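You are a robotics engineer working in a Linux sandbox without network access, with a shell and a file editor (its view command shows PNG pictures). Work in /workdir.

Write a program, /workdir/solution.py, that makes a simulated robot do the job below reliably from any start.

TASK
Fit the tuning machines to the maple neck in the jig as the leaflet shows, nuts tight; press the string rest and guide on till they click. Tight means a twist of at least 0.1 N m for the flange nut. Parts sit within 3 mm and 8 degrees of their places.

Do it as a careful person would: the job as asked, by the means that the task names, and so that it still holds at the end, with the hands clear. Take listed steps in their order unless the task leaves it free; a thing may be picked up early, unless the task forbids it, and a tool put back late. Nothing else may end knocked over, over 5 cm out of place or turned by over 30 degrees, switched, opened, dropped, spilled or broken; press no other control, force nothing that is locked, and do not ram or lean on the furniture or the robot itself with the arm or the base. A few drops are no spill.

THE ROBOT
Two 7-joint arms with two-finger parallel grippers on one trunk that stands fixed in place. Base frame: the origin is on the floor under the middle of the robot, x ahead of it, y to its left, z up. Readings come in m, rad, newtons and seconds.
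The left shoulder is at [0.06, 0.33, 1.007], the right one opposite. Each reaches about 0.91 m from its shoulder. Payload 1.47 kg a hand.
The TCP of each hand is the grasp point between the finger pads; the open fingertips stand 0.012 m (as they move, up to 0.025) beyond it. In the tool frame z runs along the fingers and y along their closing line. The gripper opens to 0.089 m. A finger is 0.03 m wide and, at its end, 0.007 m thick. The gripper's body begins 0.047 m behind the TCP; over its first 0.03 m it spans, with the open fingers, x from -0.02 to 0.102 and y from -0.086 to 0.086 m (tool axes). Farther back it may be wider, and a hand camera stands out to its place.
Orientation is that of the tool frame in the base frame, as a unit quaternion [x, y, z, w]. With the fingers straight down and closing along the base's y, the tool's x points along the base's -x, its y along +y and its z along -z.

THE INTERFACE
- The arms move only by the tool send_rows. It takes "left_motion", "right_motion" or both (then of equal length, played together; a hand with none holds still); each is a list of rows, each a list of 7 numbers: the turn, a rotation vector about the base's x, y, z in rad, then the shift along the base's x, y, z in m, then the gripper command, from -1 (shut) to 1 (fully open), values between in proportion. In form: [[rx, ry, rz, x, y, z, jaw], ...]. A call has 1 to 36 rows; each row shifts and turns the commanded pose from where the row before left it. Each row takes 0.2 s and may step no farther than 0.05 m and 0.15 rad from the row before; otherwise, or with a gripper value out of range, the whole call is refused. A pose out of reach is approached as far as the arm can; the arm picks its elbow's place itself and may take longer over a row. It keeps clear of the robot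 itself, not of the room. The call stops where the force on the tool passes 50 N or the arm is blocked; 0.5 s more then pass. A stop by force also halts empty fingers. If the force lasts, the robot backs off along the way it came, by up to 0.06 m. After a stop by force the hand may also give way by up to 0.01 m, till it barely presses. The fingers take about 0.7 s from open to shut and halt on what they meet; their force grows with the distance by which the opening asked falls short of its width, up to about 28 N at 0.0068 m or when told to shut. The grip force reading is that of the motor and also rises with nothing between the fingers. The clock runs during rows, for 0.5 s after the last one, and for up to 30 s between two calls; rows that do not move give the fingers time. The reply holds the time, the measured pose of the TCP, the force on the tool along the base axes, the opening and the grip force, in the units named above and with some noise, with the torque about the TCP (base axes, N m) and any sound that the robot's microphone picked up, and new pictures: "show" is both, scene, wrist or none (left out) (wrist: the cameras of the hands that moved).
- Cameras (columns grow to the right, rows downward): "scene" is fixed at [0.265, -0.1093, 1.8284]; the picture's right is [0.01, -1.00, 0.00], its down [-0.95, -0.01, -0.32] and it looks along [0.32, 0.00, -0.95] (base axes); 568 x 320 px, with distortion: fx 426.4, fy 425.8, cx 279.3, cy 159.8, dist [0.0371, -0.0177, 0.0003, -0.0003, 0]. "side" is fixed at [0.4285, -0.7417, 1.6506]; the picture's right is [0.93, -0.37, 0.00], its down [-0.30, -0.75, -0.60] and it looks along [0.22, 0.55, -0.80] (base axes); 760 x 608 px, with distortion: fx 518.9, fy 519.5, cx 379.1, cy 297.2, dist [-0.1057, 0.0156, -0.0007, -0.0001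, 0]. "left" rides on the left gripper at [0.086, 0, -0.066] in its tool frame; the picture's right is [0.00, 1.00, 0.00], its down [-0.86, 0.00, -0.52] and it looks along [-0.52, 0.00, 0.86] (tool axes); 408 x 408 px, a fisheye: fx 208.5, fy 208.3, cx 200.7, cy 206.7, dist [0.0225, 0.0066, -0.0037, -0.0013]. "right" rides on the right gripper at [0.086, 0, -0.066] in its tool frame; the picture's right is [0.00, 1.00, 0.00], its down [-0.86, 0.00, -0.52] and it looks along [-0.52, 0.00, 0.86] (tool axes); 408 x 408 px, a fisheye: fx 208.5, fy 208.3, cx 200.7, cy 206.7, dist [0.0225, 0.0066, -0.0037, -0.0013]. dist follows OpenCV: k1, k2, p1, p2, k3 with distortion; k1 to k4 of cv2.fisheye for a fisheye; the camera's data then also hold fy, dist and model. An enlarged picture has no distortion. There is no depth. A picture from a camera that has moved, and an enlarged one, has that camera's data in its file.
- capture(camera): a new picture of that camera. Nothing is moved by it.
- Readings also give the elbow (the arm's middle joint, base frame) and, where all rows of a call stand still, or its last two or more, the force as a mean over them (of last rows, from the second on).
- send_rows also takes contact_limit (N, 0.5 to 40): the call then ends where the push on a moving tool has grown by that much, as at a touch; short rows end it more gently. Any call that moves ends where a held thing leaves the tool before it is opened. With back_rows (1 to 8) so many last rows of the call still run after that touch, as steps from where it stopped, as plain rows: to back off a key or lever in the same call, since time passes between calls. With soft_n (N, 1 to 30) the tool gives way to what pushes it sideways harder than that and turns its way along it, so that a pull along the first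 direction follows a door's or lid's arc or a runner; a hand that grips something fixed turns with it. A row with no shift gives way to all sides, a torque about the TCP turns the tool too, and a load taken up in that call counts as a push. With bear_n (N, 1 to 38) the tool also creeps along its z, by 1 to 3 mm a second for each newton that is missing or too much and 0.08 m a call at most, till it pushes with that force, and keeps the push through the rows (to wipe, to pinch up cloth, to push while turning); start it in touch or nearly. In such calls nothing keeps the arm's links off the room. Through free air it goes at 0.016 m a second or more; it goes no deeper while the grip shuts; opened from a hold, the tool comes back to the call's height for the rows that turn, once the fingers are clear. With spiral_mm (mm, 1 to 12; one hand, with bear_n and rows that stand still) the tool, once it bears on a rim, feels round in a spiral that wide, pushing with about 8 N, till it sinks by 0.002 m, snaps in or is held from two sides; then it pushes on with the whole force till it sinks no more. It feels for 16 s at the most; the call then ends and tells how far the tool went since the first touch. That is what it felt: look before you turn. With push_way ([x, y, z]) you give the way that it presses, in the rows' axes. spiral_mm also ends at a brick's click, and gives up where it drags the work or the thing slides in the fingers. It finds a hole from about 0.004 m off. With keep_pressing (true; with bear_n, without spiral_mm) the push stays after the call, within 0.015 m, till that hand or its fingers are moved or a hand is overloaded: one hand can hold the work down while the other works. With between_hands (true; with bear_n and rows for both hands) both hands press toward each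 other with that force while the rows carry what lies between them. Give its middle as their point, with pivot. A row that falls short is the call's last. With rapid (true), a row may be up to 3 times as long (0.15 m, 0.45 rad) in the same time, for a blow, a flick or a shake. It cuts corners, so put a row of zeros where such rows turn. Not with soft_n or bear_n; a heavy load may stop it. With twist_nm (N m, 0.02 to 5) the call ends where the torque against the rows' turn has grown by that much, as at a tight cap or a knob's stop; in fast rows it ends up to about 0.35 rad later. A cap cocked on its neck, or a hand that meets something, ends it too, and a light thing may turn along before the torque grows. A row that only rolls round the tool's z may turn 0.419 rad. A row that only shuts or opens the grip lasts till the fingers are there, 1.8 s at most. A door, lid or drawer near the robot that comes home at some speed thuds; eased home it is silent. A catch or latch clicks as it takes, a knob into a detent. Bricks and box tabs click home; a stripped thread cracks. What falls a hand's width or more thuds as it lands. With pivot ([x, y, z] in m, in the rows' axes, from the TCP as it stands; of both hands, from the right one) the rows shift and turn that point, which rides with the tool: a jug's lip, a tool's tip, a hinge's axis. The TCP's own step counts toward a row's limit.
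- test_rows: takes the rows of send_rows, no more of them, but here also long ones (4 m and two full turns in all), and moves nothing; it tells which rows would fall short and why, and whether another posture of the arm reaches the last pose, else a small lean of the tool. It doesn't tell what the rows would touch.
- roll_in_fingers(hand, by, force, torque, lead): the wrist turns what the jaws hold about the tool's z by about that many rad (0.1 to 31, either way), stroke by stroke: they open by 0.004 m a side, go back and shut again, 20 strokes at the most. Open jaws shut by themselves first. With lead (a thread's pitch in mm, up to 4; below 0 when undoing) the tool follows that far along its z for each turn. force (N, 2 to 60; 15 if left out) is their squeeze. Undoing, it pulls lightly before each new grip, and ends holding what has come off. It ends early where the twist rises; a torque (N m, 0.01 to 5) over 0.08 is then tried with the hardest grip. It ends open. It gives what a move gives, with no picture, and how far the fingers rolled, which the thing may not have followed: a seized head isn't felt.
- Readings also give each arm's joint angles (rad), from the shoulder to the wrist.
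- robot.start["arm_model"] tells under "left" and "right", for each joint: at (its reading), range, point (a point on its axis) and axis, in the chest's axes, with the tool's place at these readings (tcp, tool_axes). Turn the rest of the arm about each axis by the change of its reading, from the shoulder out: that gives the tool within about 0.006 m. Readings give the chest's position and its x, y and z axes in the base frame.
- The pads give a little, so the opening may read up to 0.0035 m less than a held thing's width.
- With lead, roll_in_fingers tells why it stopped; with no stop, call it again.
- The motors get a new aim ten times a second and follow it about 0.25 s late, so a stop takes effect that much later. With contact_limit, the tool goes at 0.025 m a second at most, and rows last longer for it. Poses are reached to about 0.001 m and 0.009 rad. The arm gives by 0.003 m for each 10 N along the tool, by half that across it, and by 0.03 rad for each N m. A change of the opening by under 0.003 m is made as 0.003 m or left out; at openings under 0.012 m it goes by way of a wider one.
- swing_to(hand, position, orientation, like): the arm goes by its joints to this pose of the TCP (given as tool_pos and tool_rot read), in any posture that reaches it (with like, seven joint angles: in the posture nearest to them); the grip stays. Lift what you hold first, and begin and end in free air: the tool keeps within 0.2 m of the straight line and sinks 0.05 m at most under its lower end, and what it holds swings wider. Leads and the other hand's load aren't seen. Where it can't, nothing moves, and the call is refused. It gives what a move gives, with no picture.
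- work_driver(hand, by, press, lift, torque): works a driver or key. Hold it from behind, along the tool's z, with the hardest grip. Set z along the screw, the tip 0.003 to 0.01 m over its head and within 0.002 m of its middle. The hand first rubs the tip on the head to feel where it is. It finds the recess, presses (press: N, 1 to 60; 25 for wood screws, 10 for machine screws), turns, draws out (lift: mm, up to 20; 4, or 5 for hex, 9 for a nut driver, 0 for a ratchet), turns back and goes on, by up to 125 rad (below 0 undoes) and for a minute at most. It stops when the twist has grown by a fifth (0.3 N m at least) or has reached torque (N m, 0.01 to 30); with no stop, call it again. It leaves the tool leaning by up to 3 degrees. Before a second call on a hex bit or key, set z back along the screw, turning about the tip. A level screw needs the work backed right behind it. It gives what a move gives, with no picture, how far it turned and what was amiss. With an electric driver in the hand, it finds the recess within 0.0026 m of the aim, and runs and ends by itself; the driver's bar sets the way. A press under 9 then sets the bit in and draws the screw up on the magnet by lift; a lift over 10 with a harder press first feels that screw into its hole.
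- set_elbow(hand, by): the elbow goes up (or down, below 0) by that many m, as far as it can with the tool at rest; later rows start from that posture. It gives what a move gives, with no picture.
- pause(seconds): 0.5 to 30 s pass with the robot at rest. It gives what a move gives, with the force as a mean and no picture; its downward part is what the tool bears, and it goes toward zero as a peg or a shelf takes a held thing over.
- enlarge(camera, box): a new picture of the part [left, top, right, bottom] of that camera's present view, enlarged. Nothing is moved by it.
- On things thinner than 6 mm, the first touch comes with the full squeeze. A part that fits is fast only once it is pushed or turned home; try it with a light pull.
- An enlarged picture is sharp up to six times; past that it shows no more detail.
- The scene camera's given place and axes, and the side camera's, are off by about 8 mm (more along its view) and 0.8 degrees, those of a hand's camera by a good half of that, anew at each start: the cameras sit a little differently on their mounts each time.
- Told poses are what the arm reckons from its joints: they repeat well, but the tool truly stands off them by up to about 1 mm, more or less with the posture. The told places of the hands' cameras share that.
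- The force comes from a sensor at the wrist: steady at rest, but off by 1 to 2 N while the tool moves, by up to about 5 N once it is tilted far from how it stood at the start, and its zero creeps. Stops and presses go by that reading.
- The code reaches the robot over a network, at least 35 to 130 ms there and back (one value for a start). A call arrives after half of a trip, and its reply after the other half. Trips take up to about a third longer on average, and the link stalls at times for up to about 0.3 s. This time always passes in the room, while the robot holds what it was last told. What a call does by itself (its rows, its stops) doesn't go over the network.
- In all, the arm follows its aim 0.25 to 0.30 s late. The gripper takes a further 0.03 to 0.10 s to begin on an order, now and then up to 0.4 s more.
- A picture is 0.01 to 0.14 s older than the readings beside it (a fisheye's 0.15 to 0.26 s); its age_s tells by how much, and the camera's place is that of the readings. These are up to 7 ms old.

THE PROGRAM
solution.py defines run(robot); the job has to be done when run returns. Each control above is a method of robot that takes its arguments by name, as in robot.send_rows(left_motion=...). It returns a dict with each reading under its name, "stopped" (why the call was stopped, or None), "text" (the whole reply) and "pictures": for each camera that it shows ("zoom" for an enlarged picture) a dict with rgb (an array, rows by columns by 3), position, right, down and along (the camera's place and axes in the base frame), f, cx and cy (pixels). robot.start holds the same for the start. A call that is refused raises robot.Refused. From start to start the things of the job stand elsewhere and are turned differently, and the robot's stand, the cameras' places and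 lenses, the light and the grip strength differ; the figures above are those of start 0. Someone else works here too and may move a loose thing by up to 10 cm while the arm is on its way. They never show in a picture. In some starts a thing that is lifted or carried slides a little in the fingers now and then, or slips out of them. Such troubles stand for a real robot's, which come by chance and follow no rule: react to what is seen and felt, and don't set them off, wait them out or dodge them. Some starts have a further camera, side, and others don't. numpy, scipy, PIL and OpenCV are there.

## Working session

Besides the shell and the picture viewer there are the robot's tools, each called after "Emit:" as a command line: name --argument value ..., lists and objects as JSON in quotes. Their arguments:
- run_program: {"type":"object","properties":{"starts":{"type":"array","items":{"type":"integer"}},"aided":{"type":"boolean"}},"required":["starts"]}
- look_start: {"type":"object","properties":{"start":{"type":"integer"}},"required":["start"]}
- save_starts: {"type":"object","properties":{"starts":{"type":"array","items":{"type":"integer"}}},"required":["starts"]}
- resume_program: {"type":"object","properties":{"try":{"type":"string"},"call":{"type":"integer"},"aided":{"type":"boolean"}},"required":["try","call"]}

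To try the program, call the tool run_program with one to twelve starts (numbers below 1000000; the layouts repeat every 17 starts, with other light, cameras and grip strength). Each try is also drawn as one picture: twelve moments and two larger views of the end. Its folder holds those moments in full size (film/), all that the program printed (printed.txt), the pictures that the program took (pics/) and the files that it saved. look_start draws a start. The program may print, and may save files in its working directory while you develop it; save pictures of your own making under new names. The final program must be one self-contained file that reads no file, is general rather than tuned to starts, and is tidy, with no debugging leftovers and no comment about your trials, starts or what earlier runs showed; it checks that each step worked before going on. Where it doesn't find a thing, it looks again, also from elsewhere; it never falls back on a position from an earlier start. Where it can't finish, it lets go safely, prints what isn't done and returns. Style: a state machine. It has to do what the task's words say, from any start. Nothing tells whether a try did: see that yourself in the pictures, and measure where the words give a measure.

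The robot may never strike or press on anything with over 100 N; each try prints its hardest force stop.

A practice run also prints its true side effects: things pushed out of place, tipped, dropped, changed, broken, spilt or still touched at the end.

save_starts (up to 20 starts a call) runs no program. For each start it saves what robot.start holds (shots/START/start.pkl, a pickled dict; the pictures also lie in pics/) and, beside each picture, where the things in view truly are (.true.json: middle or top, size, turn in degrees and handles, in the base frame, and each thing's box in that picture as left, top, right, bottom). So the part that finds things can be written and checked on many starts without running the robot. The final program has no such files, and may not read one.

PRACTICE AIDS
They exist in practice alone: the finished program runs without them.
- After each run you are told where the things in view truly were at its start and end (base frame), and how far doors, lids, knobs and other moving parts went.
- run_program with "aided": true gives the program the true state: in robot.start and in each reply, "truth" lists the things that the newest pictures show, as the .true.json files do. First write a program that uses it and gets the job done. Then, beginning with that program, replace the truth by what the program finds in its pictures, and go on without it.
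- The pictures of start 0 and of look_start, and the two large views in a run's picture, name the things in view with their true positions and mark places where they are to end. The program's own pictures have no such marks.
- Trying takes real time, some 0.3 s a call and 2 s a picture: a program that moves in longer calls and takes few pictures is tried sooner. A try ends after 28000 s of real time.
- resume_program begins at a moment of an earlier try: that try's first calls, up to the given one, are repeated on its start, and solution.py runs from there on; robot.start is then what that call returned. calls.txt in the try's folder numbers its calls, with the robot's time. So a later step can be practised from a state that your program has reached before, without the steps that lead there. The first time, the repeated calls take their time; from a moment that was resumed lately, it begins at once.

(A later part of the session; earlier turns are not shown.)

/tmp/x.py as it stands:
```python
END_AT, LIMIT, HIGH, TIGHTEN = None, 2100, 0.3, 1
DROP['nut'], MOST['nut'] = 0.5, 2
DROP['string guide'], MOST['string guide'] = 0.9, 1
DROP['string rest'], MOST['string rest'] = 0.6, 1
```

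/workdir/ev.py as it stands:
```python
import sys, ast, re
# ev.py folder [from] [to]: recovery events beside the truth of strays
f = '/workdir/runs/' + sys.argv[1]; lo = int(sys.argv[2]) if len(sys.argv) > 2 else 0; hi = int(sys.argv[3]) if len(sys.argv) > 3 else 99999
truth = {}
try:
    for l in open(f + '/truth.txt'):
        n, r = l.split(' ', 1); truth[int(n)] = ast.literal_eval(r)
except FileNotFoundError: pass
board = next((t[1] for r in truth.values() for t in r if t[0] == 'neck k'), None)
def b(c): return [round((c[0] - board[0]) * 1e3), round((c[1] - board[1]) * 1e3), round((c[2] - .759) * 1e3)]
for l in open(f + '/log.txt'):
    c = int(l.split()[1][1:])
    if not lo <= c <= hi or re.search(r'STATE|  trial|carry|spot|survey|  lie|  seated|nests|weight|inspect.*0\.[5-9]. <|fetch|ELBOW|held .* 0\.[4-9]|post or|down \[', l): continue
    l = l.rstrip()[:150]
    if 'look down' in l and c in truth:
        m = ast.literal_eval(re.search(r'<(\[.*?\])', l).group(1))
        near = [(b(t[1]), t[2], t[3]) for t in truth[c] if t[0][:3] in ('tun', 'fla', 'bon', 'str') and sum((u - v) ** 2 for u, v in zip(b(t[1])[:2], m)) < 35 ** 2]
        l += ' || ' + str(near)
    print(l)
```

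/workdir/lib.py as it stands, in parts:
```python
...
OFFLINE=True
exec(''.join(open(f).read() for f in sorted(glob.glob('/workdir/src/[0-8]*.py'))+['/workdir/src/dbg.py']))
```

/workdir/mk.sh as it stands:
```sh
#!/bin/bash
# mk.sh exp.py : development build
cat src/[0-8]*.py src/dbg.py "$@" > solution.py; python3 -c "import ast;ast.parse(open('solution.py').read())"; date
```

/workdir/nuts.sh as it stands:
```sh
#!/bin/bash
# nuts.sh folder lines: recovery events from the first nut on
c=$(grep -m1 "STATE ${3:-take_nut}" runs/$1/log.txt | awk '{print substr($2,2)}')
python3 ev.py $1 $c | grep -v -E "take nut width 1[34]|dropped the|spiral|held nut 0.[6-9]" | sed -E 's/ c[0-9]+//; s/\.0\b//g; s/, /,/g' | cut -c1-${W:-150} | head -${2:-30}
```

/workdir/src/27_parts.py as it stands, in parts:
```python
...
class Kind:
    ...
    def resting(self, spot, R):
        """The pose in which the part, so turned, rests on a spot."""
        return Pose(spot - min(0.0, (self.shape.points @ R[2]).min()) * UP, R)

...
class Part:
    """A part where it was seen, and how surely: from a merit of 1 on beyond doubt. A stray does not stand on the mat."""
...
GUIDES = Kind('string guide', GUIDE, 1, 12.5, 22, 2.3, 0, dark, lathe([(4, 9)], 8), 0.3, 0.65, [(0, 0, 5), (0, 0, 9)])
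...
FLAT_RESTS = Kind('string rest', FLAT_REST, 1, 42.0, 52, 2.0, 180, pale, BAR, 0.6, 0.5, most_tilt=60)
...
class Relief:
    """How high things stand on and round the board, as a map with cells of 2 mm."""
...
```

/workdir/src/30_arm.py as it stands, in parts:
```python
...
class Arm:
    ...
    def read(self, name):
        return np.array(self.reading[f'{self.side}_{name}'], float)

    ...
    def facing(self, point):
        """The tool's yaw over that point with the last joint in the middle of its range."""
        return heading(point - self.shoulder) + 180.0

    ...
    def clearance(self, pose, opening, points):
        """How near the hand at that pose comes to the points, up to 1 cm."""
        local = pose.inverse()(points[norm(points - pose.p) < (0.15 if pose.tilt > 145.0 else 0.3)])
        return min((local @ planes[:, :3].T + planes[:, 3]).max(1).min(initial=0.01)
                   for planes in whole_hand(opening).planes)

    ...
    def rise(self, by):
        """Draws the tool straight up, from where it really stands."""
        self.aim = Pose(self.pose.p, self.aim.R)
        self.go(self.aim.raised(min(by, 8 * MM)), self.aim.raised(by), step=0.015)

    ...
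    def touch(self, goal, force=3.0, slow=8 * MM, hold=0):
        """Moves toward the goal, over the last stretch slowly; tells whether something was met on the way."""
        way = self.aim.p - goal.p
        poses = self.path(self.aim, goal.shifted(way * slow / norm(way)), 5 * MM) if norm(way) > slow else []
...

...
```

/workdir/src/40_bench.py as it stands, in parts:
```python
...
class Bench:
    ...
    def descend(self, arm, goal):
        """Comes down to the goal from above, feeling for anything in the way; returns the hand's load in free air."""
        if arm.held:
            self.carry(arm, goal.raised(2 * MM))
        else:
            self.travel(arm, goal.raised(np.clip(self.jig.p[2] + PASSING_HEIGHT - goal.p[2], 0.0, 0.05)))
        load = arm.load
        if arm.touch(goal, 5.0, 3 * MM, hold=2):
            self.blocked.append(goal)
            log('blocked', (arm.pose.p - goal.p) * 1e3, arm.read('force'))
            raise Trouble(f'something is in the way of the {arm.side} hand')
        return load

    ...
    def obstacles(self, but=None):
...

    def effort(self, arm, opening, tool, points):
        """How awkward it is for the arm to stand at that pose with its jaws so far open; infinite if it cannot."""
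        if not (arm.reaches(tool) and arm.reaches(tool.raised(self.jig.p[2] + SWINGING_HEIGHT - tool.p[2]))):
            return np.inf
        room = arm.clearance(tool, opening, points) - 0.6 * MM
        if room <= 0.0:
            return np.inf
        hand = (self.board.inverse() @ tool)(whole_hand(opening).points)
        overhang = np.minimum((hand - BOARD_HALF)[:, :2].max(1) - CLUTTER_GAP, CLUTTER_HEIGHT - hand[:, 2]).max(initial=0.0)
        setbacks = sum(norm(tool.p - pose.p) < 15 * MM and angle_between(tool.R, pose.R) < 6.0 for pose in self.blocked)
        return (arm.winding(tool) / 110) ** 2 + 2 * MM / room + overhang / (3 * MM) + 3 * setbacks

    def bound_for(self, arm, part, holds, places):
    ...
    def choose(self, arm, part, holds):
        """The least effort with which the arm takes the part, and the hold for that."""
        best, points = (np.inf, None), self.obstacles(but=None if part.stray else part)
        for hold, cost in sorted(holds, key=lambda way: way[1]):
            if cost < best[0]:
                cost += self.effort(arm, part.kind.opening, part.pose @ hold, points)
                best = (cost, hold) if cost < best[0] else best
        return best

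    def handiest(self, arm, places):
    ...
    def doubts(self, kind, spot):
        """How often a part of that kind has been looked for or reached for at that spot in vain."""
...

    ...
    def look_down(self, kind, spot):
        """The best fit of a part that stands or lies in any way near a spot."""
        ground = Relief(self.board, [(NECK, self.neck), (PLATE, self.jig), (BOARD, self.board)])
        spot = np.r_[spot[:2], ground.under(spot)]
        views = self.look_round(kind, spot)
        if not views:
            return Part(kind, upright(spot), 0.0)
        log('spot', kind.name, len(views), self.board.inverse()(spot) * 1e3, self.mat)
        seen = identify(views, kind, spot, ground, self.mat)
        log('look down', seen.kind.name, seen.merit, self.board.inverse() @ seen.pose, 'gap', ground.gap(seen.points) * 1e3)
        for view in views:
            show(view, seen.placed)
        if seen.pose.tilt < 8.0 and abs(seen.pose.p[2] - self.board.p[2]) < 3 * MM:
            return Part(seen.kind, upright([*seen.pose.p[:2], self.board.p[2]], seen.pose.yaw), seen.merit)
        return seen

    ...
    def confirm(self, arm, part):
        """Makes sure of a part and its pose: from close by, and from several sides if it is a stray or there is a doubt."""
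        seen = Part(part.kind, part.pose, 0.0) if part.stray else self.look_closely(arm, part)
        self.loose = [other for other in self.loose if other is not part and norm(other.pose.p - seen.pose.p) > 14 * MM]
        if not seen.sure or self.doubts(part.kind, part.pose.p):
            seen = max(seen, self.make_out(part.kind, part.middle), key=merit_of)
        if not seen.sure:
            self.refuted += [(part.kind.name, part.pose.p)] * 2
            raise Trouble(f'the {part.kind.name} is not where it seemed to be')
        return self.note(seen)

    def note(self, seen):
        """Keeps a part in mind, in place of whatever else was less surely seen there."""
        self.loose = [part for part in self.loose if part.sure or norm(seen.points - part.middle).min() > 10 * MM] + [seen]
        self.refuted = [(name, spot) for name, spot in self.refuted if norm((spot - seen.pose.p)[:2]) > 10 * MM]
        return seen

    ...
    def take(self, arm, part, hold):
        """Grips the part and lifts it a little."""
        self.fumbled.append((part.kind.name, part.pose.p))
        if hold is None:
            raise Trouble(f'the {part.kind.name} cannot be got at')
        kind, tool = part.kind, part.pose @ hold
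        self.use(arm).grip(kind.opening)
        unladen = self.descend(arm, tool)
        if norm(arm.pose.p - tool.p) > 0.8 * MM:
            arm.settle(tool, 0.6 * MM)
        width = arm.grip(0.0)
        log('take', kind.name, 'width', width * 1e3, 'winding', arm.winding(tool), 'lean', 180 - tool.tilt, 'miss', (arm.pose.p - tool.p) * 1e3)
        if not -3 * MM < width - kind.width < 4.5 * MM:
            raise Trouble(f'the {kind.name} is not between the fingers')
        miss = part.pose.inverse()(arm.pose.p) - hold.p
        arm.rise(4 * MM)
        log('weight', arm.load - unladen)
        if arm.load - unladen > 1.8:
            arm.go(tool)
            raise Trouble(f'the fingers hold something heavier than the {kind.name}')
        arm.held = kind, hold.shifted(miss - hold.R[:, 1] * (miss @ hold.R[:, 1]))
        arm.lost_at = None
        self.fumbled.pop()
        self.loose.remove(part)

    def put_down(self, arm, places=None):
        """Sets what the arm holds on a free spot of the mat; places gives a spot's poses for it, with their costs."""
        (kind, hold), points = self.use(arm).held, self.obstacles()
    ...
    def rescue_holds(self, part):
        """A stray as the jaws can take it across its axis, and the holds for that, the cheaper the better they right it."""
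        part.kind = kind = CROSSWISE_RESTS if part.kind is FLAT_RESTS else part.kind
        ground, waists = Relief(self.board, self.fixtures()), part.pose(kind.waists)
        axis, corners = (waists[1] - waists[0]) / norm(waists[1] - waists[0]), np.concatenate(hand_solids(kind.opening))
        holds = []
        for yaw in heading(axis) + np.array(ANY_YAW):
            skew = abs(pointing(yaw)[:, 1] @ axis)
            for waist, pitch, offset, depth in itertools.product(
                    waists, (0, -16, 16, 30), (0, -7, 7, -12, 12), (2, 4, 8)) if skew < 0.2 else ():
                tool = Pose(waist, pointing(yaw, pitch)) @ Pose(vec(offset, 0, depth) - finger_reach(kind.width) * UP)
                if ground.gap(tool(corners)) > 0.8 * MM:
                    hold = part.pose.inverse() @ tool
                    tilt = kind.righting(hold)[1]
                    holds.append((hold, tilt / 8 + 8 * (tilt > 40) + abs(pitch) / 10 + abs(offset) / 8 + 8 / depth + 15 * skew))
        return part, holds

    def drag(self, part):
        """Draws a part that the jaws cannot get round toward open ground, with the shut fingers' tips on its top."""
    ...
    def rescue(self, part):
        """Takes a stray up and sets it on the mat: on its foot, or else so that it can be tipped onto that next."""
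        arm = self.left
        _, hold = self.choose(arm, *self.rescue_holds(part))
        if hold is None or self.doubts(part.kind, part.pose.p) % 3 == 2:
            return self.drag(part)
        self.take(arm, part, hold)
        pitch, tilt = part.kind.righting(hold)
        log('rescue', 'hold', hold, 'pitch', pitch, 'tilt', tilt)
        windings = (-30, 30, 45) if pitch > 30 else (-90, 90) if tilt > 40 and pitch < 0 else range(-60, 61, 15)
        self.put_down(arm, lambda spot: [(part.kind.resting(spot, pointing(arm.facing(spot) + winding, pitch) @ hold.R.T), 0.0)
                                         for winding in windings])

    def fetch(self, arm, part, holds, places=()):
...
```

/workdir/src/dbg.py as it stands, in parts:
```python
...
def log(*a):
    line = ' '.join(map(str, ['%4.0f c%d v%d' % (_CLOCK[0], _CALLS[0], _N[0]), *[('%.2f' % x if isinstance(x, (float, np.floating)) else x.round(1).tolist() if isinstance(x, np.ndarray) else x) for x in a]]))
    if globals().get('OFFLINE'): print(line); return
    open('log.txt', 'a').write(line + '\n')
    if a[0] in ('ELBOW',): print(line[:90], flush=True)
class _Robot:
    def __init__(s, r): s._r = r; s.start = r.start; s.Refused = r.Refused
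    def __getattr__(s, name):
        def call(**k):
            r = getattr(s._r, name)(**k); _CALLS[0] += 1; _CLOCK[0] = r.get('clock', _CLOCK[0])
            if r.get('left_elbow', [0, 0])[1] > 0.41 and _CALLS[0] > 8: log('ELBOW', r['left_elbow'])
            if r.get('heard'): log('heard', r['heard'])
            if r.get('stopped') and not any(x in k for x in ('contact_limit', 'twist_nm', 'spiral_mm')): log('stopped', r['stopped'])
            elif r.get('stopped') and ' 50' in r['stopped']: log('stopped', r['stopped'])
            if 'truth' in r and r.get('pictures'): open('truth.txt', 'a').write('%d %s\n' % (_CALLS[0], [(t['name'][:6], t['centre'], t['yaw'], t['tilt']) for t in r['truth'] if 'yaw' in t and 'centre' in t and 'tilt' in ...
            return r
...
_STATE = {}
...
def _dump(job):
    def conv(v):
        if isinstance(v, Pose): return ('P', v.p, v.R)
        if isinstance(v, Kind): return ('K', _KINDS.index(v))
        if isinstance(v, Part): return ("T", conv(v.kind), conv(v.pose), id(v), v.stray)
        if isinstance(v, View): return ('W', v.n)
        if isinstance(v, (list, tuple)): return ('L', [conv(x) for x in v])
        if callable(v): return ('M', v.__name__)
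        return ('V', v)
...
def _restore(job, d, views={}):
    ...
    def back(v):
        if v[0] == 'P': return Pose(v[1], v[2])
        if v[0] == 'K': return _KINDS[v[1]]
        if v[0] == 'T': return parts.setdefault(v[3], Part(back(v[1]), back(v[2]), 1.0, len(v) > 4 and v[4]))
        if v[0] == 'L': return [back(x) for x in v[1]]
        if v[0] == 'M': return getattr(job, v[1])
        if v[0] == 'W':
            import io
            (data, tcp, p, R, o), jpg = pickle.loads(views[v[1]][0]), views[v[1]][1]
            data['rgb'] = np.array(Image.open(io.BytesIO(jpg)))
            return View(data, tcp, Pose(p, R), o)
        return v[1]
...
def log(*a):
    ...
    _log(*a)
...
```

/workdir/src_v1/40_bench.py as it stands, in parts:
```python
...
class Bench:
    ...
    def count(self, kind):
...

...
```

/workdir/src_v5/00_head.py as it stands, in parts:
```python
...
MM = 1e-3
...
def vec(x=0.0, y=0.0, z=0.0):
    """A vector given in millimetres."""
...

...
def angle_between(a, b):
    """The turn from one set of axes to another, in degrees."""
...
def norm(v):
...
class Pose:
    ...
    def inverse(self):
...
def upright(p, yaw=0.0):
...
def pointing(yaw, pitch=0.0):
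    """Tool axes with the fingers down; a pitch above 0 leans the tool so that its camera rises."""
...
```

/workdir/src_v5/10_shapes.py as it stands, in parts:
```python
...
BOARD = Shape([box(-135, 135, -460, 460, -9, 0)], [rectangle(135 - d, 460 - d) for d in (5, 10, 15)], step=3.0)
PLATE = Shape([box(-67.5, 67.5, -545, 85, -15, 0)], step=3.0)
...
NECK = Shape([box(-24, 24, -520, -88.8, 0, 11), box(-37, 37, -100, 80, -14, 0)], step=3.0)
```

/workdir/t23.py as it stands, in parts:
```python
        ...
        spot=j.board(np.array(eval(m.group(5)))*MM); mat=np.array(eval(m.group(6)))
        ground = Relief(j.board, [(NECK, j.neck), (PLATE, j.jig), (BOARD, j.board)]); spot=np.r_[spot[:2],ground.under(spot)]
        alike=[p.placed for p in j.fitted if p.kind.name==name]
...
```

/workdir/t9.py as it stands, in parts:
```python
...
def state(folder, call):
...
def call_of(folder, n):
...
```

```bash
cd /workdir; ./nuts.sh 043_start147 70 take_rest
```

```text
1353 v176 inspect string rest  1.78 1.57 <[-111.6,236,0] yaw 93.1 tilt 0>
1363 v177 inspect string rest flat 1.57 1.42 <[-112.2,235.2,0] yaw 92.4 tilt 0>
1363 v177 TROUBLE the string rest cannot be got at
1382 v182 inspect string rest  1.79 1.58 <[-111.6,235.9,0] yaw 93.1 tilt 0>
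1392 v185 look down string rest 1.94 <[-111.2,235.9,1.3] yaw 93.1 tilt 1.8> gap 0.89 || [([-112,236,3],0,90)]
1407 v185 take string rest width 42.00 winding 28.31 lean 0.00 miss [0.3,0.1,0.6]
1434 v185 hand over 5.90 [-0.4,0,0.7]
1448 v185 DROPPED string rest  <[40.5,-4.3,126.6] yaw 179.9 tilt 180>
1472 v192 hunt [(16,[78,54,41]),(9,[-127,238,-1]),(6,[21,88,41]),(6,[135,43,-1]),(5,[75,90,41]),
1484 v195 look down string rest 1.85 <[-44.1,-77.1,0.9] yaw 21.4 tilt 4.1> gap 0.40 || [([-44,-77,3],172,90)]
1490 v196 inspect string rest flat 1.85 1.32 <[-44.7,-76.7,0] yaw 20.7 tilt 0>
1498 v196 drag <[-44.7,-76.7,0] yaw 20.7 tilt 0> [0.1,30,0] touch [0.5,-0.4,1.1]
1501 v196 dragged [-0.2,23.6,-0.8] [4.7,-13.6,-2.9]
1521 v203 hunt [(9,[18,71,41]),(2,[130,158,-1]),(69,[-41,-84,-1]),(21,[32,-50,51]),(17,[85,85,41
1536 v206 look down string rest 1.87 <[-44.1,-76.3,0.3] yaw 21.5 tilt 3.1> gap -0.16 || [([-44,-76,3],-84,90)]
1545 v207 inspect string rest flat 1.87 1.28 <[-44.7,-76.1,0] yaw 20.8 tilt 0>
1556 v210 look down string rest 1.88 <[-44.2,-76.2,0.6] yaw 21.4 tilt 4.4> gap 0.08 || [([-44,-76,3],-84,90)]
1568 v210 drag <[-44.2,-76.2,0] yaw 21.4 tilt 0> [-14.9,26,0] touch [0.1,-0.7,1.3]
1570 v210 dragged [-15,23.5,-0.9] [0.2,-4.1,0.1]
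1592 v217 hunt [(23,[78,53,41]),(73,[-40,-83,-1]),(60,[41,-42,51]),(23,[79,136,41]),(21,[30,130,41
1603 v220 look down string rest 1.80 <[-44.7,-75,1] yaw 21.3 tilt 2.1> gap 0.73 || [([-45,-75,3],172,90)]
1610 v221 inspect string rest flat 1.80 1.33 <[-45.6,-74.5,0] yaw 21 tilt 0>
1619 v224 look down string rest 1.82 <[-45,-74.7,0.7] yaw 21.4 tilt 4.8> gap -0.03 || [([-45,-75,3],172,90)]
1631 v224 drag <[-45,-74.7,0] yaw 21.4 tilt 0> [-25.9,15.1,0] touch [0.8,-0.1,1.3]
1634 v224 dragged [-25.6,14.6,-0.6] [-0.3,-0.2,0.5]
1655 v231 hunt [(15,[76,56,41]),(71,[-40,-82,-1]),(58,[77,52,41]),(34,[45,-41,51]),(27,[79,140,41.
1667 v234 look down string rest 0.74 <[55.2,3.1,50] yaw 0 tilt 32> gap -5.11 || []
1680 v237 look down string rest 0.45 <[55.7,6.2,46.7] yaw -0.7 tilt 27.5> gap -8.43 || []
1694 v240 look down string rest 0.53 <[42.8,52.1,65.3] yaw -53.2 tilt 54.2> gap 8.24 || [([16,60,37],90,0),([31,60,51],-60,0)]
1706 v243 look down string rest 0.59 <[54.6,-62.6,50.4] yaw 0.4 tilt 5.3> gap -3.00 || []
1720 v246 look down string rest 0.76 <[85.7,138.5,57.5] yaw -29.5 tilt 63.9> gap -2.41 || [([94,140,37],-91,0),([79,140,51],-59,0)]
1733 v249 look down string rest 0.81 <[85.4,146.9,65.4] yaw 59.2 tilt 56.9> gap 6.31 || [([94,140,37],-91,0),([79,140,51],-59,0)]
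1746 v252 look down string rest 0.75 <[84.1,105.2,59.3] yaw 34.1 tilt 62.6> gap -0.24 || [([94,101,37],-90,0),([79,101,51],121,0)]
1761 v255 look down string rest 0.46 <[100.2,75.5,28.3] yaw -84.7 tilt 29.3> gap -1.56 || [([94,60,37],-93,0),([94,101,37],-90,0),([79,101,51],121,0),
1776 v258 look down string rest 1.01 <[3.7,143.5,30.5] yaw 0.7 tilt 59.5> gap -2.97 || [([16,140,37],90,0),([31,140,51],90,0)]
1792 v261 look down string rest 0.50 <[6.3,138.4,33.5] yaw 20.8 tilt 65.8> gap -1.13 || [([16,140,37],90,0),([31,140,51],90,0)]
1810 v261 take string rest width 0.00 winding -124.52 lean 0.00 miss [0.1,0,-0.2]
1810 v261 TROUBLE the string rest is not between the fingers
1830 v268 look down string rest 0.63 <[6.4,143.7,34.4] yaw -13.6 tilt 64.9> gap -0.09 || [([16,140,37],90,0),([31,140,51],90,0)]
1845 v271 look down string rest 0.68 <[-4.6,129,17.8] yaw -79.8 tilt 38.1> gap -5.25 || [([16,140,37],90,0)]
1845 v271 TROUBLE the string rest is not where it seemed to be
1868 v278 hunt [(16,[77,98,41]),(6,[79,56,41]),(78,[-41,-82,-1]),(51,[48,-40,51]),(43,[75,54,41]
1880 v281 look down string rest 0.89 <[84.7,106.7,64.7] yaw 61.4 tilt 59.6> gap 5.10 || [([94,140,37],-91,0),([94,101,37],-90,0),([79,101,51],121,0),(
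1894 v284 look down string rest 0.58 <[76.6,133.9,63.3] yaw -150.6 tilt 70.2> gap 2.02 || [([94,140,37],-91,0),([79,101,51],121,0),([79,140,51],-59,0)
1909 v287 look down string rest 0.65 <[54.9,3.2,49] yaw -0.8 tilt 32.8> gap -6.49 || []
1923 v290 look down string rest 0.56 <[55.1,6.2,47.1] yaw -0.6 tilt 26.1> gap -7.95 || []
1936 v293 look down string rest 1.09 <[7.8,54.6,38.4] yaw -3.3 tilt 59.6> gap 4.77 || [([16,60,37],90,0),([31,60,51],-60,0)]
1949 v296 look down string rest 1.16 <[7.3,61.7,39.7] yaw 9.9 tilt 61.1> gap 5.80 || [([16,60,37],90,0),([31,60,51],-60,0)]
1964 v296 take string rest width 0.00 winding -111.07 lean 0.00 miss [0.4,-0.4,-0.2]
1964 v296 TROUBLE the string rest is not between the fingers
1983 v303 look down string rest 0.69 <[-3.6,72.7,16.8] yaw 93.4 tilt 17.6> gap -3.64 || [([16,60,37],90,0),([16,100,37],90,0)]
1999 v306 look down string rest 0.94 <[3,69,27.9] yaw 66.5 tilt 42.8> gap -1.48 || [([16,60,37],90,0),([16,100,37],90,0),([31,60,51],-60,0)]
1999 v306 TROUBLE the string rest is not where it seemed to be
2022 v313 hunt [(11,[74,97,41]),(11,[78,55,41]),(6,[14,96,14]),(4,[-127,232,-1]),(67,[-41,-82,-1.
2036 v316 look down string rest 0.57 <[55.2,-43.8,53.1] yaw 0.1 tilt 8.8> gap 0.15 || []
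2053 v319 look down string rest 0.75 <[7.6,143.9,35.4] yaw -1.1 tilt 57.3> gap 2.29 || [([16,140,37],90,0),([31,140,51],90,0)]
2069 v322 look down string rest 0.74 <[7.6,136.1,38.8] yaw -4 tilt 59.3> gap 5.25 || [([16,140,37],90,0),([31,140,51],90,0)]
2082 v325 look down string rest 1.88 <[-45.3,-74,0.7] yaw 21.3 tilt 5.7> gap 0.10 || [([-45,-74,3],172,90)]
2088 v326 inspect string rest  1.88 1.35 <[-45.2,-74.3,0] yaw 21.1 tilt 0>
2098 v329 look down string rest 1.87 <[-45.3,-74,0.7] yaw 21.4 tilt 3.7> gap 0.12 || [([-45,-74,3],172,90)]
2109 v329 drag <[-45.3,-74,0] yaw 21.4 tilt 0> [-30,0.1,0] touch [0.1,-0.4,1.2]
2111 v329 dragged [-27.9,-0,0.9] [3.2,1.3,5.2]
```

```bash
cd /workdir; cp -r src src_v6; python3 - <<'E'
import re
p='src/40_bench.py'; s=open(p).read()
def rep(a,b):
    global s
    assert s.count(a)==1,(s.count(a),a); s=s.replace(a,b)
rep("""        if arm.touch(goal, 5.0, 3 * MM, hold=2):
""","""        if arm.touch(goal, 5.0, 3 * MM, hold=2) and norm(arm.pose.p - goal.p) > MM:
""")
rep("""        setbacks = sum(norm(tool.p - pose.p) < 15 * MM and angle_between(tool.R, pose.R) < 6.0 for pose in self.blocked)
        return (arm.winding(tool) / 110) ** 2 + 2 * MM / room + overhang / (3 * MM) + 3 * setbacks
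""","""        setbacks = sum((tool.R[:, 1] @ pose.R[:, 1]) ** 8 + (angle_between(tool.R, pose.R) < 6.0)
                       for pose in self.blocked if norm(tool.p - pose.p) < 20 * MM)
        return (arm.winding(tool) / 110) ** 2 + 2 * MM / room + overhang / (3 * MM) + 3 * setbacks
""")
rep("""        ground = Relief(self.board, [(NECK, self.neck), (PLATE, self.jig), (BOARD, self.board)])
""","""        mounted = [part.placed for part in self.fitted if kind.count == 1]
        ground = Relief(self.board, [(NECK, self.neck), (PLATE, self.jig), (BOARD, self.board), *mounted])
""")
rep("norm(other.pose.p - seen.pose.p) > 14 * MM]","norm(other.pose.p - seen.pose.p) > 10 * MM]")
rep("norm(seen.points - part.middle).min() > 10 * MM] + [seen]","norm(seen.points - part.middle).min() > 4 * MM] + [seen]")
rep("""        if hold is None:
            return self.drag(part)
        self.take(self.left, part, hold)
""","""        if hold is None:
            return self.rescue(part)
        self.take(self.left, part, hold)
""")
rep("(0, -7, 7, -12, 12), (2, 4, 8))","(0, -7, 7, -11, 11, -14, 14), (2, 4, 8))")
rep("""        self.loose.remove(part)
        arm.rise(0.04)
""","""        self.loose.remove(part)
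        arm.lost_at = top + shift / 2
        arm.rise(0.04)
""")
rep("""        arm = self.left
        _, hold = self.choose(arm, *self.rescue_holds(part))
        if hold is None or self.doubts(part.kind, part.pose.p) % 3 == 2:
            return self.drag(part)
""","""        holds = self.rescue_holds(part)
        arm = self.left if self.choose(self.left, part, holds)[1] else self.right
        _, hold = self.choose(arm, part, holds)
        if hold is None or self.doubts(part.kind, part.pose.p) % 3 == 2:
            return self.drag(part)
""")
rep("""        windings = (-30, 30, 45) if pitch > 30 else (-90, 90) if tilt > 40 and pitch < 0 else range(-60, 61, 15)
        self.put_down(arm, lambda spot: [(part.kind.resting(spot, pointing(arm.facing(spot) + winding, pitch) @ hold.R.T), 0.0)
                                         for winding in windings])
""","""        windings = (50, 70, 90) if pitch > 30 else (-90, 90) if tilt > 40 and pitch < 0 else range(-60, 61, 15)

        def places(spot):
            turns = [pointing(arm.facing(spot) + arm.outward * winding, pitch) @ hold.R.T for winding in windings]
            return [(part.kind.resting(spot, R), 0.0) for R in turns]

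        self.put_down(arm, places)
""")
rep("""        \"\"\"A stray as the jaws can take it across its axis, and the holds for that, the cheaper the better they right it.\"\"\"
""","""        \"\"\"The holds across a part's axis, however it lies; the cheaper, the better they right it.\"\"\"
""")
rep("        return part, holds\n","        return holds\n")
open(p,'w').write(s)
p='src/dbg.py'; s=open(p).read()
rep("id(v), v.stray)","id(v), v.stray, v.merit)")
rep("Part(back(v[1]), back(v[2]), 1.0, len(v) > 4 and v[4])","Part(back(v[1]), back(v[2]), v[5] if len(v) > 5 else 1.0, len(v) > 4 and v[4])")
rep("    if a[0] in ('ELBOW',): print(line[:90], flush=True)\n","    if a[0] == 'ELBOW' and not _STATE.get('elbow'): _STATE['elbow'] = 1; print(line[:90], flush=True)\n")
rep("r.get('left_elbow', [0, 0])[1] > 0.41","r.get('left_elbow', [0, 0])[1] > 0.43")
open(p,'w').write(s)
p='t23.py'; s=open(p).read()
rep("(BOARD, j.board)]);","(BOARD, j.board)]+[p.placed for p in j.fitted if kind.count==1]);")
rep("        k+=1\n","        if os.environ.get('KIND') and os.environ['KIND'] not in m.group(3): continue\n        k+=1\n")
open(p,'w').write(s)
E
cat lib.py; ./mk.sh drop.py /tmp/x.py; export OMP_NUM_THREADS=1 OPENBLAS_NUM_THREADS=1; grep -c "spot string" runs/043_*/log.txt
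(KIND=string NEAR=1 python3 t23.py 43 0/2 > /tmp/r0.txt &  KIND=string NEAR=1 python3 t23.py 43 1/2 > /tmp/r1.txt; wait); sort -n /tmp/r0.txt /tmp/r1.txt
```

```text
import glob
OFFLINE=True
exec(''.join(open(f).read() for f in sorted(glob.glob('/workdir/src/[0-8]*.py'))+['/workdir/src/dbg.py']))
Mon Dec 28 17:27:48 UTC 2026
runs/043_start136/log.txt:8
runs/043_start137/log.txt:10
runs/043_start138/log.txt:10
runs/043_start140/log.txt:20
runs/043_start142/log.txt:10
runs/043_start143/log.txt:0
runs/043_start145/log.txt:1
runs/043_start147/log.txt:31
runs/043_start148/log.txt:2
runs/043_start149/log.txt:23
runs/043_start151/log.txt:0
runs/043_start152/log.txt:0
136 180 string guide old 0.34 new 0.37 xx miss 330 tilt 86 98 nearest to spot 341 3s
136 188 string guide old 1.15 new 1.17 xx miss 58 tilt 86 96 nearest to spot 42 1s
136 189 string guide old 1.59 new 1.64 OK miss 2 tilt 86 86 nearest to spot 42 1s
136 197 string guide old 0.42 new 0.41 xx miss 436 tilt 84 62 nearest to spot 442 3s
137 167 string rest old 0.90 new 0.88 xx miss 383 tilt 180 3 nearest to spot 371 2s
137 170 string rest old 0.85 new 0.86 xx miss 418 tilt 180 23 nearest to spot 380 4s
137 180 string rest old 1.92 new 1.92 xx miss 0 tilt 180 1 nearest to spot 10 3s
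137 208 string guide old 0.56 new 0.54 xx miss 79 tilt 86 66 nearest to spot 50 3s
137 211 string guide old 1.20 new 1.20 OK miss 0 tilt 86 87 nearest to spot 3 3s
137 221 string guide old 1.26 new 1.28 OK miss 1 tilt 84 86 nearest to spot 41 2s
137 247 string guide old 2.03 new 2.03 OK miss 0 tilt 180 178 nearest to spot 0 3s
137 255 string guide old 1.29 new 1.29 OK miss 1 tilt 86 85 nearest to spot 1 3s
138 152 string rest old 2.16 new 2.16 OK miss 0 tilt 0 1 nearest to spot 4 4s
138 174 string guide old 1.95 new 1.95 OK miss 0 tilt 0 1 nearest to spot 7 3s
138 181 string guide old 2.04 new 2.05 OK miss 1 tilt 0 0 nearest to spot 0 3s
138 191 string guide old 0.79 new 0.51 xx miss 100 tilt 0 108 nearest to spot 76 3s
138 194 string guide old 0.62 new 0.71 xx miss 72 tilt 0 88 nearest to spot 77 3s
138 211 string guide old 0.53 new 0.55 xx miss 251 tilt 0 76 nearest to spot 235 3s
138 221 string guide old 1.68 new 1.68 OK miss 1 tilt 0 2 nearest to spot 1 3s
140 170 string rest old 1.92 new 1.92 xx miss 0 tilt 90 0 nearest to spot 6 3s
140 187 string guide old 0.68 new 0.62 xx miss 90 tilt 0 103 nearest to spot 98 2s
140 190 string guide old 0.49 new 0.64 xx miss 69 tilt 0 60 nearest to spot 86 3s
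140 193 string guide old 1.84 new 1.84 OK miss 1 tilt 0 3 nearest to spot 3 3s
140 203 string guide old 1.04 new 1.04 xx miss 132 tilt 0 8 nearest to spot 124 3s
140 206 string guide old 1.01 new 1.02 xx miss 131 tilt 0 86 nearest to spot 126 4s
140 221 string guide old 1.02 new 1.05 xx miss 146 tilt 0 100 nearest to spot 140 3s
140 224 string guide old 1.05 new 1.08 xx miss 145 tilt 0 170 nearest to spot 140 3s
140 238 string guide old 0.90 new 0.95 xx miss 54 tilt 0 44 nearest to spot 57 3s
140 246 string guide old 1.05 new 1.08 xx miss 130 tilt 0 10 nearest to spot 125 3s
140 249 string guide old 1.01 new 1.02 xx miss 132 tilt 0 7 nearest to spot 123 4s
140 257 string guide old 1.11 new 1.12 xx miss 146 tilt 0 16 nearest to spot 142 3s
140 260 string guide old 1.04 new 1.05 xx miss 146 tilt 0 32 nearest to spot 140 3s
140 268 string guide old 1.05 new 1.06 xx miss 144 tilt 0 44 nearest to spot 138 2s
140 271 string guide old 1.01 new 1.01 xx miss 145 tilt 0 35 nearest to spot 138 2s
140 279 string guide old 0.97 new 1.09 xx miss 133 tilt 0 16 nearest to spot 128 3s
140 282 string guide old 1.07 new 1.08 xx miss 136 tilt 0 10 nearest to spot 128 3s
142 170 string rest old 1.04 new 1.23 xx miss 1 tilt 90 2 nearest to spot 9 4s
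142 173 string rest old 0.82 new 0.83 xx miss 1 tilt 90 3 nearest to spot 1 4s
142 184 string rest old 1.82 new 1.82 xx miss 1 tilt 90 2 nearest to spot 9 4s
142 188 string rest old 1.09 new 1.03 xx miss 1 tilt 90 1 nearest to spot 1 4s
142 215 string rest old 1.70 new 1.62 xx miss 2 tilt 90 49 nearest to spot 25 5s
142 225 string rest old 1.66 new 1.67 xx miss 1 tilt 90 6 nearest to spot 26 6s
142 229 string rest old 1.84 new 1.85 xx miss 1 tilt 90 2 nearest to spot 1 5s
145 243 string guide old 1.60 new 1.62 OK miss 1 tilt 85 87 nearest to spot 1 3s
147 185 string rest old 1.94 new 1.94 xx miss 1 tilt 90 2 nearest to spot 1 3s
147 195 string rest old 1.85 new 1.85 xx miss 1 tilt 90 4 nearest to spot 12 3s
147 206 string rest old 1.87 new 1.87 xx miss 1 tilt 90 3 nearest to spot 15 3s
147 210 string rest old 1.88 new 1.87 xx miss 1 tilt 90 4 nearest to spot 1 3s
147 220 string rest old 1.80 new 1.83 xx miss 1 tilt 90 3 nearest to spot 10 3s
147 224 string rest old 1.82 new 1.82 xx miss 1 tilt 90 5 nearest to spot 1 3s
147 234 string rest old 0.74 new 0.74 xx miss 137 tilt 90 32 nearest to spot 116 3s
147 240 string rest old 0.53 new 0.66 xx miss 166 tilt 90 53 nearest to spot 176 4s
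147 252 string rest old 0.75 new 0.78 xx miss 202 tilt 90 47 nearest to spot 205 5s
147 325 string rest old 1.88 new 1.88 xx miss 1 tilt 90 6 nearest to spot 25 3s
147 329 string rest old 1.87 new 1.87 xx miss 1 tilt 90 4 nearest to spot 1 3s
148 198 string guide old 0.54 new 0.54 xx miss 378 tilt 0 169 nearest to spot 403 2s
148 208 string guide old 1.59 new 1.57 OK miss 1 tilt 0 1 nearest to spot 5 3s
149 180 string guide old 1.86 new 1.85 OK miss 0 tilt 0 2 nearest to spot 3 2s
149 188 string guide old 1.00 new 1.00 xx miss 200 tilt 0 6 nearest to spot 198 3s
149 191 string guide old 1.02 new 1.02 xx miss 201 tilt 0 159 nearest to spot 196 2s
149 199 string guide old 1.06 new 1.07 xx miss 184 tilt 0 15 nearest to spot 189 2s
149 202 string guide old 1.07 new 1.07 xx miss 185 tilt 0 14 nearest to spot 180 3s
149 210 string guide old 1.00 new 1.06 xx miss 186 tilt 0 20 nearest to spot 188 2s
149 213 string guide old 1.05 new 1.06 xx miss 185 tilt 0 140 nearest to spot 181 3s
149 221 string guide old 1.06 new 1.06 xx miss 205 tilt 0 7 nearest to spot 202 2s
149 224 string guide old 1.11 new 1.08 xx miss 206 tilt 0 12 nearest to spot 201 2s
149 232 string guide old 0.96 new 1.04 xx miss 204 tilt 0 8 nearest to spot 200 2s
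149 235 string guide old 1.13 new 1.13 xx miss 206 tilt 0 18 nearest to spot 202 2s
149 243 string guide old 1.01 new 1.02 xx miss 201 tilt 0 173 nearest to spot 199 2s
149 246 string guide old 1.08 new 1.06 xx miss 200 tilt 0 18 nearest to spot 197 2s
149 254 string guide old 1.04 new 1.05 xx miss 199 tilt 0 91 nearest to spot 196 3s
149 257 string guide old 1.04 new 1.03 xx miss 200 tilt 0 173 nearest to spot 195 3s
149 265 string guide old 0.92 new 0.91 xx miss 202 tilt 0 93 nearest to spot 196 2s
149 268 string guide old 0.90 new 0.91 xx miss 202 tilt 0 99 nearest to spot 199 2s
149 278 string guide old 0.71 new 0.55 xx miss 59 tilt 0 98 nearest to spot 56 3s
149 281 string guide old 0.62 new 0.54 xx miss 59 tilt 0 97 nearest to spot 57 3s
149 284 string guide old 2.00 new 1.99 OK miss 1 tilt 0 2 nearest to spot 3 2s
```

```bash
cd /workdir; grep -E "v(188|191|199|202) (look down|spot)" runs/043_start149/log.txt; grep -E "v(203|221) (look down|spot)" runs/043_start140/log.txt; python3 - <<'E'
from PIL import Image
fs=['runs/043_start149/o%03d.jpg'%n for n in (186,187,188)]+['runs/043_start140/o%03d.jpg'%n for n in (201,202,203)]
ims=[Image.open(f).resize((480,480)) for f in fs]
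m=Image.new('RGB',(1440,960))
for i,im in enumerate(ims): m.paste(im,(i%3*480,i//3*480))
m.save('/tmp/m.png')
E
```

```text
1509 c740 v188 spot string guide 3 [21.0, 243.4, 0.0] [66.0, 59.0, 52.0]
1509 c740 v188 look down string guide 1.00 <[22.4, 241.2, -0.7] yaw -0.3 tilt 6.0> gap -1.30
1522 c747 v191 spot string guide 3 [22.4, 241.2, 0.0] [66.0, 59.0, 52.0]
1522 c747 v191 look down string guide 1.02 <[22.3, 243.6, 11.0] yaw -178.0 tilt 157.9> gap -1.54
1579 c775 v199 spot string guide 3 [23.5, 234.3, 0.0] [67.0, 60.0, 53.0]
1579 c775 v199 look down string guide 1.06 <[20.6, 226.6, 10.6] yaw -120.6 tilt 163.8> gap -1.83
1593 c782 v202 spot string guide 3 [21.8, 225.5, 0.0] [67.0, 60.0, 53.0]
1593 c782 v202 look down string guide 1.07 <[23.1, 223.9, 0.7] yaw -118.4 tilt 13.9> gap -0.63
1650 c785 v203 spot string guide 3 [23.6, 208.7, -0.0] [73.0, 68.0, 59.0]
1650 c785 v203 look down string guide 1.04 <[25.8, 211.4, -0.3] yaw 4.5 tilt 7.9> gap -1.07
1735 c834 v221 spot string guide 3 [19.2, 224.1, -0.0] [71.0, 67.0, 58.0]
1735 c834 v221 look down string guide 1.02 <[25.0, 223.9, 6.4] yaw 66.9 tilt 98.5> gap -1.25
```

View /tmp/m.png

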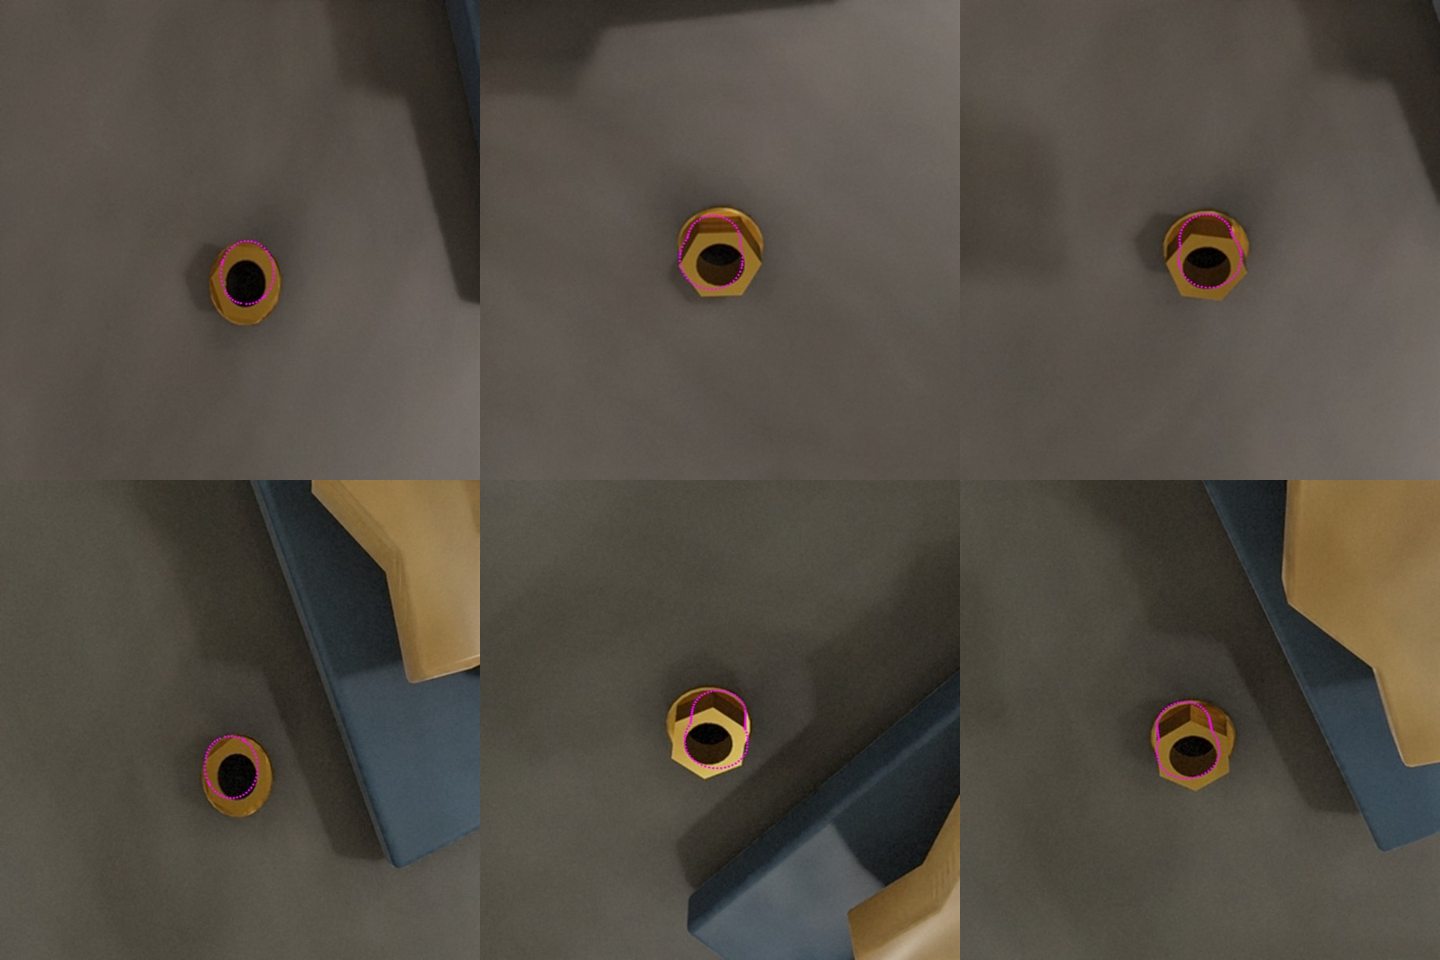

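```bash
cd /workdir; W=190 ./nuts.sh 043_start149 14 take_guide; echo; W=190 ./nuts.sh 043_start140 14 take_guide; for s in 149 140; do python3 - <<E
import ast
L=[l.split(' ',1) for l in open('runs/043_start$s/truth.txt')]
import re
c=[int(l.split()[1][1:]) for l in open('runs/043_start$s/log.txt') if 'STATE take_rest' in l][0]
seen={}
for n,r in L:
    if c-5<int(n)<c+12:
        for t in ast.literal_eval(r):
            if t[0]=='flange': seen[tuple(t[1])]=n
print(seen)
E
done
```

```text
1389 v170 inspect string guide  1.05 1.31 <[-29.4,235.8,0] yaw 0 tilt 0>
1422 v170 take string guide width 12.00 winding -1.35 lean 0.00 miss [0.2,-0.3,0.1]
1429 v170 DROPPED string guide  <[55,33.3,118.5] yaw 90.2 tilt 180>
1446 v177 hunt [(123,[55,47,41]),(137,[55,45,41]),(130,[45,-7,51]),(8,[160,-34,-9]),(5,[23,194,0
1454 v180 look down string guide 1.86 <[54.6,48.5,41.7] yaw -176.4 tilt 2.2> gap 0.44 || [([31,59,51],-136,0),([79,60,45],27,0),([54,48,47],84,0)]
1469 v180 take string guide width 16.50 winding 12.30 lean 0.00 miss [-0.2,-0.3,0.7]
1471 v180 rescue hold <[10.4,-6.8,25.8] yaw -31.1 tilt 177.8> pitch 2 tilt 0.41
1487 v180 stopped stopped in row 22 (left hand): the force on the tool passed its limit at 50 N (the readings are from after the stop); the comma
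1487 v180 put down string guide <[40,225,0.2] yaw 169.9 tilt 1.6> [0.5,0.2,0.4]
1509 v188 look down string guide 1.00 <[22.4,241.2,-0.7] yaw -0.3 tilt 6> gap -1.30 || [([21,242,4],-154,0)]
1522 v191 look down string guide 1.02 <[22.3,243.6,11] yaw -178 tilt 157.9> gap -1.54 || [([21,242,4],-154,0)]
1537 v191 take string guide width 14.00 winding -46.04 lean 0.00 miss [0.5,-0.3,-0.1]
1538 v191 rescue hold <[4.8,18.5,-10.1] yaw 75.4 tilt 22.1> pitch 68 tilt 89.89
1542 v191 stopped stopped in row 13 (left hand): the arm was blocked; the commanded pose is now the measured one

1494 v177 inspect string guide  1.17 1.23 <[39.7,274,0] yaw 0 tilt 0>
1528 v177 take string guide width 12.00 winding 3.05 lean 0.00 miss [0.6,-0.3,-0.3]
1536 v177 DROPPED string guide slow <[51.9,83.7,93.2] yaw 105.9 tilt 180>
1553 v184 hunt [(112,[52,87,41]),(7,[19,164,41]),(144,[50,-8,51]),(104,[49,85,41]),(73,[82,56,41
1563 v187 look down string guide 0.68 <[85.2,8.1,72.3] yaw 120.2 tilt 97.9> gap 12.76 || [([56,1,53],91,0)]
1575 v190 look down string guide 0.49 <[97.7,33.5,36] yaw -86.1 tilt 109> gap -7.33 || [([94,59,37],-91,0),([79,59,45],-72,0)]
1590 v193 look down string guide 1.84 <[51.2,89.9,40.5] yaw -11.7 tilt 3.2> gap -0.76 || [([32,100,51],-120,0),([79,100,51],0,0),([51,89,47],-43,0)]
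1606 v193 take string guide width 14.10 winding 3.63 lean 16.00 miss [-0.5,-0.4,0.6]
1608 v193 rescue hold <[-0.7,1.6,31.2] yaw 159.5 tilt 164.5> pitch -16 tilt 0.84
1621 v193 put down string guide <[40,225,0.3] yaw 56.9 tilt 3.2> [0.1,-0.5,-4.2]
1640 v200 hunt [(135,[24,208,-1]),(118,[31,99,41]),(65,[54,82,41]),(144,[56,-7,51]),(121,[23,208,-
1650 v203 look down string guide 1.04 <[25.8,211.4,-0.3] yaw 4.5 tilt 7.9> gap -1.07 || [([23,210,4],-52,0)]
1664 v206 look down string guide 1.01 <[24.6,208.4,-0.8] yaw -123 tilt 9.2> gap -1.64 || [([23,210,4],-52,0)]
1679 v210 look down string guide 1.11 <[24.6,208.4,-0.8] yaw -108.8 tilt 9.1> gap -1.63 || [([23,210,4],-52,0)]
{(0.546, 0.0, 0.81): '616', (0.546, -0.081, 0.81): '616', (0.594, -0.08, 0.804): '616', (0.594, -0.04, 0.81): '616', (0.546, -0.041, 0.81): '616', (0.594, 0.0, 0.81): '616'}
{(0.496, 0.049, 0.81): '629', (0.497, 0.01, 0.81): '629', (0.544, -0.031, 0.804): '629', (0.544, 0.01, 0.81): '629', (0.497, -0.03, 0.81): '629', (0.544, 0.05, 0.81): '629'}
```

```bash
cd /workdir; python3 - <<'E'
p='src/40_bench.py'; s=open(p).read()
def rep(a,b):
    global s
    assert s.count(a)==1,(s.count(a),a); s=s.replace(a,b)
rep("""        \"\"\"The least effort with which the arm takes the part, and the hold for that.\"\"\"
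        best, points = (np.inf, None), self.obstacles(but=None if part.stray else part)
        for hold, cost in sorted(holds, key=lambda way: way[1]):
            if cost < best[0]:
                cost += self.effort(arm, part.kind.opening, part.pose @ hold, points)
                best = (cost, hold) if cost < best[0] else best
        return best
""","""        \"\"\"The least effort with which the arm takes the part and nothing else, and the hold for that.\"\"\"
        best, others = (np.inf, None), self.obstacles(but=part)
        points = self.obstacles() if part.stray else others
        for hold, cost in sorted(holds, key=lambda way: way[1]):
            if cost < best[0]:
                cost += self.effort(arm, part.kind.opening, part.pose @ hold, points)
                if cost < best[0] and arm.clearance(part.pose @ hold, part.kind.width, others) > 0.0:
                    best = cost, hold
        return best
""")
open(p,'w').write(s)
E
export OMP_NUM_THREADS=1 OPENBLAS_NUM_THREADS=1
(KIND=rest python3 t23.py 43 0/2 147 > /tmp/r0.txt &  KIND=rest python3 t23.py 43 1/2 147 > /tmp/r1.txt; wait); sort -n /tmp/r0.txt /tmp/r1.txt | awk '{print $2,$6,$8,$11}' | tr '\n' ';'
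cat > t30.py <<'E'
from t9 import *
import lib,time,sys
def at(f,n,kind,pose,stray=True):
    j=state(f,call_of(f,n)); part=Part(kind,j.board@pose,1.5,stray); j.loose=[p for p in j.loose if norm(p.pose.p-part.pose.p)>0.02]+[part]
    t=time.time(); holds=j.rescue_holds(part)
    for arm in j.left,j.right:
        e,h=j.choose(arm,part,holds); print(f,n,arm.side,len(holds),'%.1f'%e,h and j.board.inverse()@part.pose@h,'%.1fs'%(time.time()-t))
at('043_start149',180,GUIDES,upright(vec(54.6,48.5,41.7)))
at('043_start140',193,GUIDES,upright(vec(51.2,89.9,40.5)))
at('043_start147',196,FLAT_RESTS,upright(vec(-44.7,-76.7,0),20.7),False)
E
python3 t30.py; grep "look down nut" runs/043_start151/log.txt | tail -3
```

```text
185 1.94 1.94 1;195 1.85 1.85 1;206 1.87 1.87 1;210 1.88 1.87 1;220 1.80 1.83 1;224 1.82 1.82 1;234 0.74 0.74 137;237 0.45 0.54 137;240 0.53 0.66 166;243 0.59 0.59 113;246 0.76 0.50 240;249 0.81 0.48 231;252 0.75 0.78 202;255 0.46 0.53 214;258 1.01 0.87 225;261 0.50 0.75 219;268 0.63 0.76 229;271 0.68 0.79 219;281 0.89 0.81 206;284 0.58 0.56 217;287 0.65 0.66 137;290 0.56 0.56 136;293 1.09 0.65 170;296 1.16 1.12 150;303 0.69 0.76 149;306 0.94 0.73 153;316 0.57 0.57 118;319 0.75 0.78 228;322 0.74 0.58 219;325 1.88 1.88 1;329 1.87 1.87 1;043_start149 180 left 1748 4.4 <[54.6, 34.5, 67.8] yaw 90.2 tilt 180.0> 3.4s
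043_start149 180 right 1748 4.6 <[54.6, 34.5, 67.8] yaw -89.8 tilt 180.0> 6.5s
043_start140 193 left 1080 6.9 <[53.6, 85.8, 72.9] yaw 120.1 tilt 164.0> 3.7s
043_start140 193 right 1080 7.5 <[53.6, 85.8, 72.9] yaw -59.9 tilt 164.0> 8.2s
043_start147 196 left 40 4.6 <[-57.8, -81.6, 26.5] yaw -159.3 tilt 180.0> 0.1s
043_start147 196 right 40 4.2 <[-57.8, -81.6, 26.5] yaw -159.3 tilt 180.0> 0.1s
1700 c790 v273 look down nut 1.07 <[31.9, 183.8, 15.5] yaw 145.8 tilt 0.7> gap -25.57
1736 c810 v283 look down nut 1.16 <[31.9, 183.8, 20.3] yaw 148.4 tilt 171.0> gap -29.81
1781 c831 v291 look down nut 1.30 <[55.7, 195.6, 9.3] yaw -60.7 tilt 103.1> gap 0.45
```

```bash
cd /workdir; ./mk.sh
```

```text
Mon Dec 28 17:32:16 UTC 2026
```

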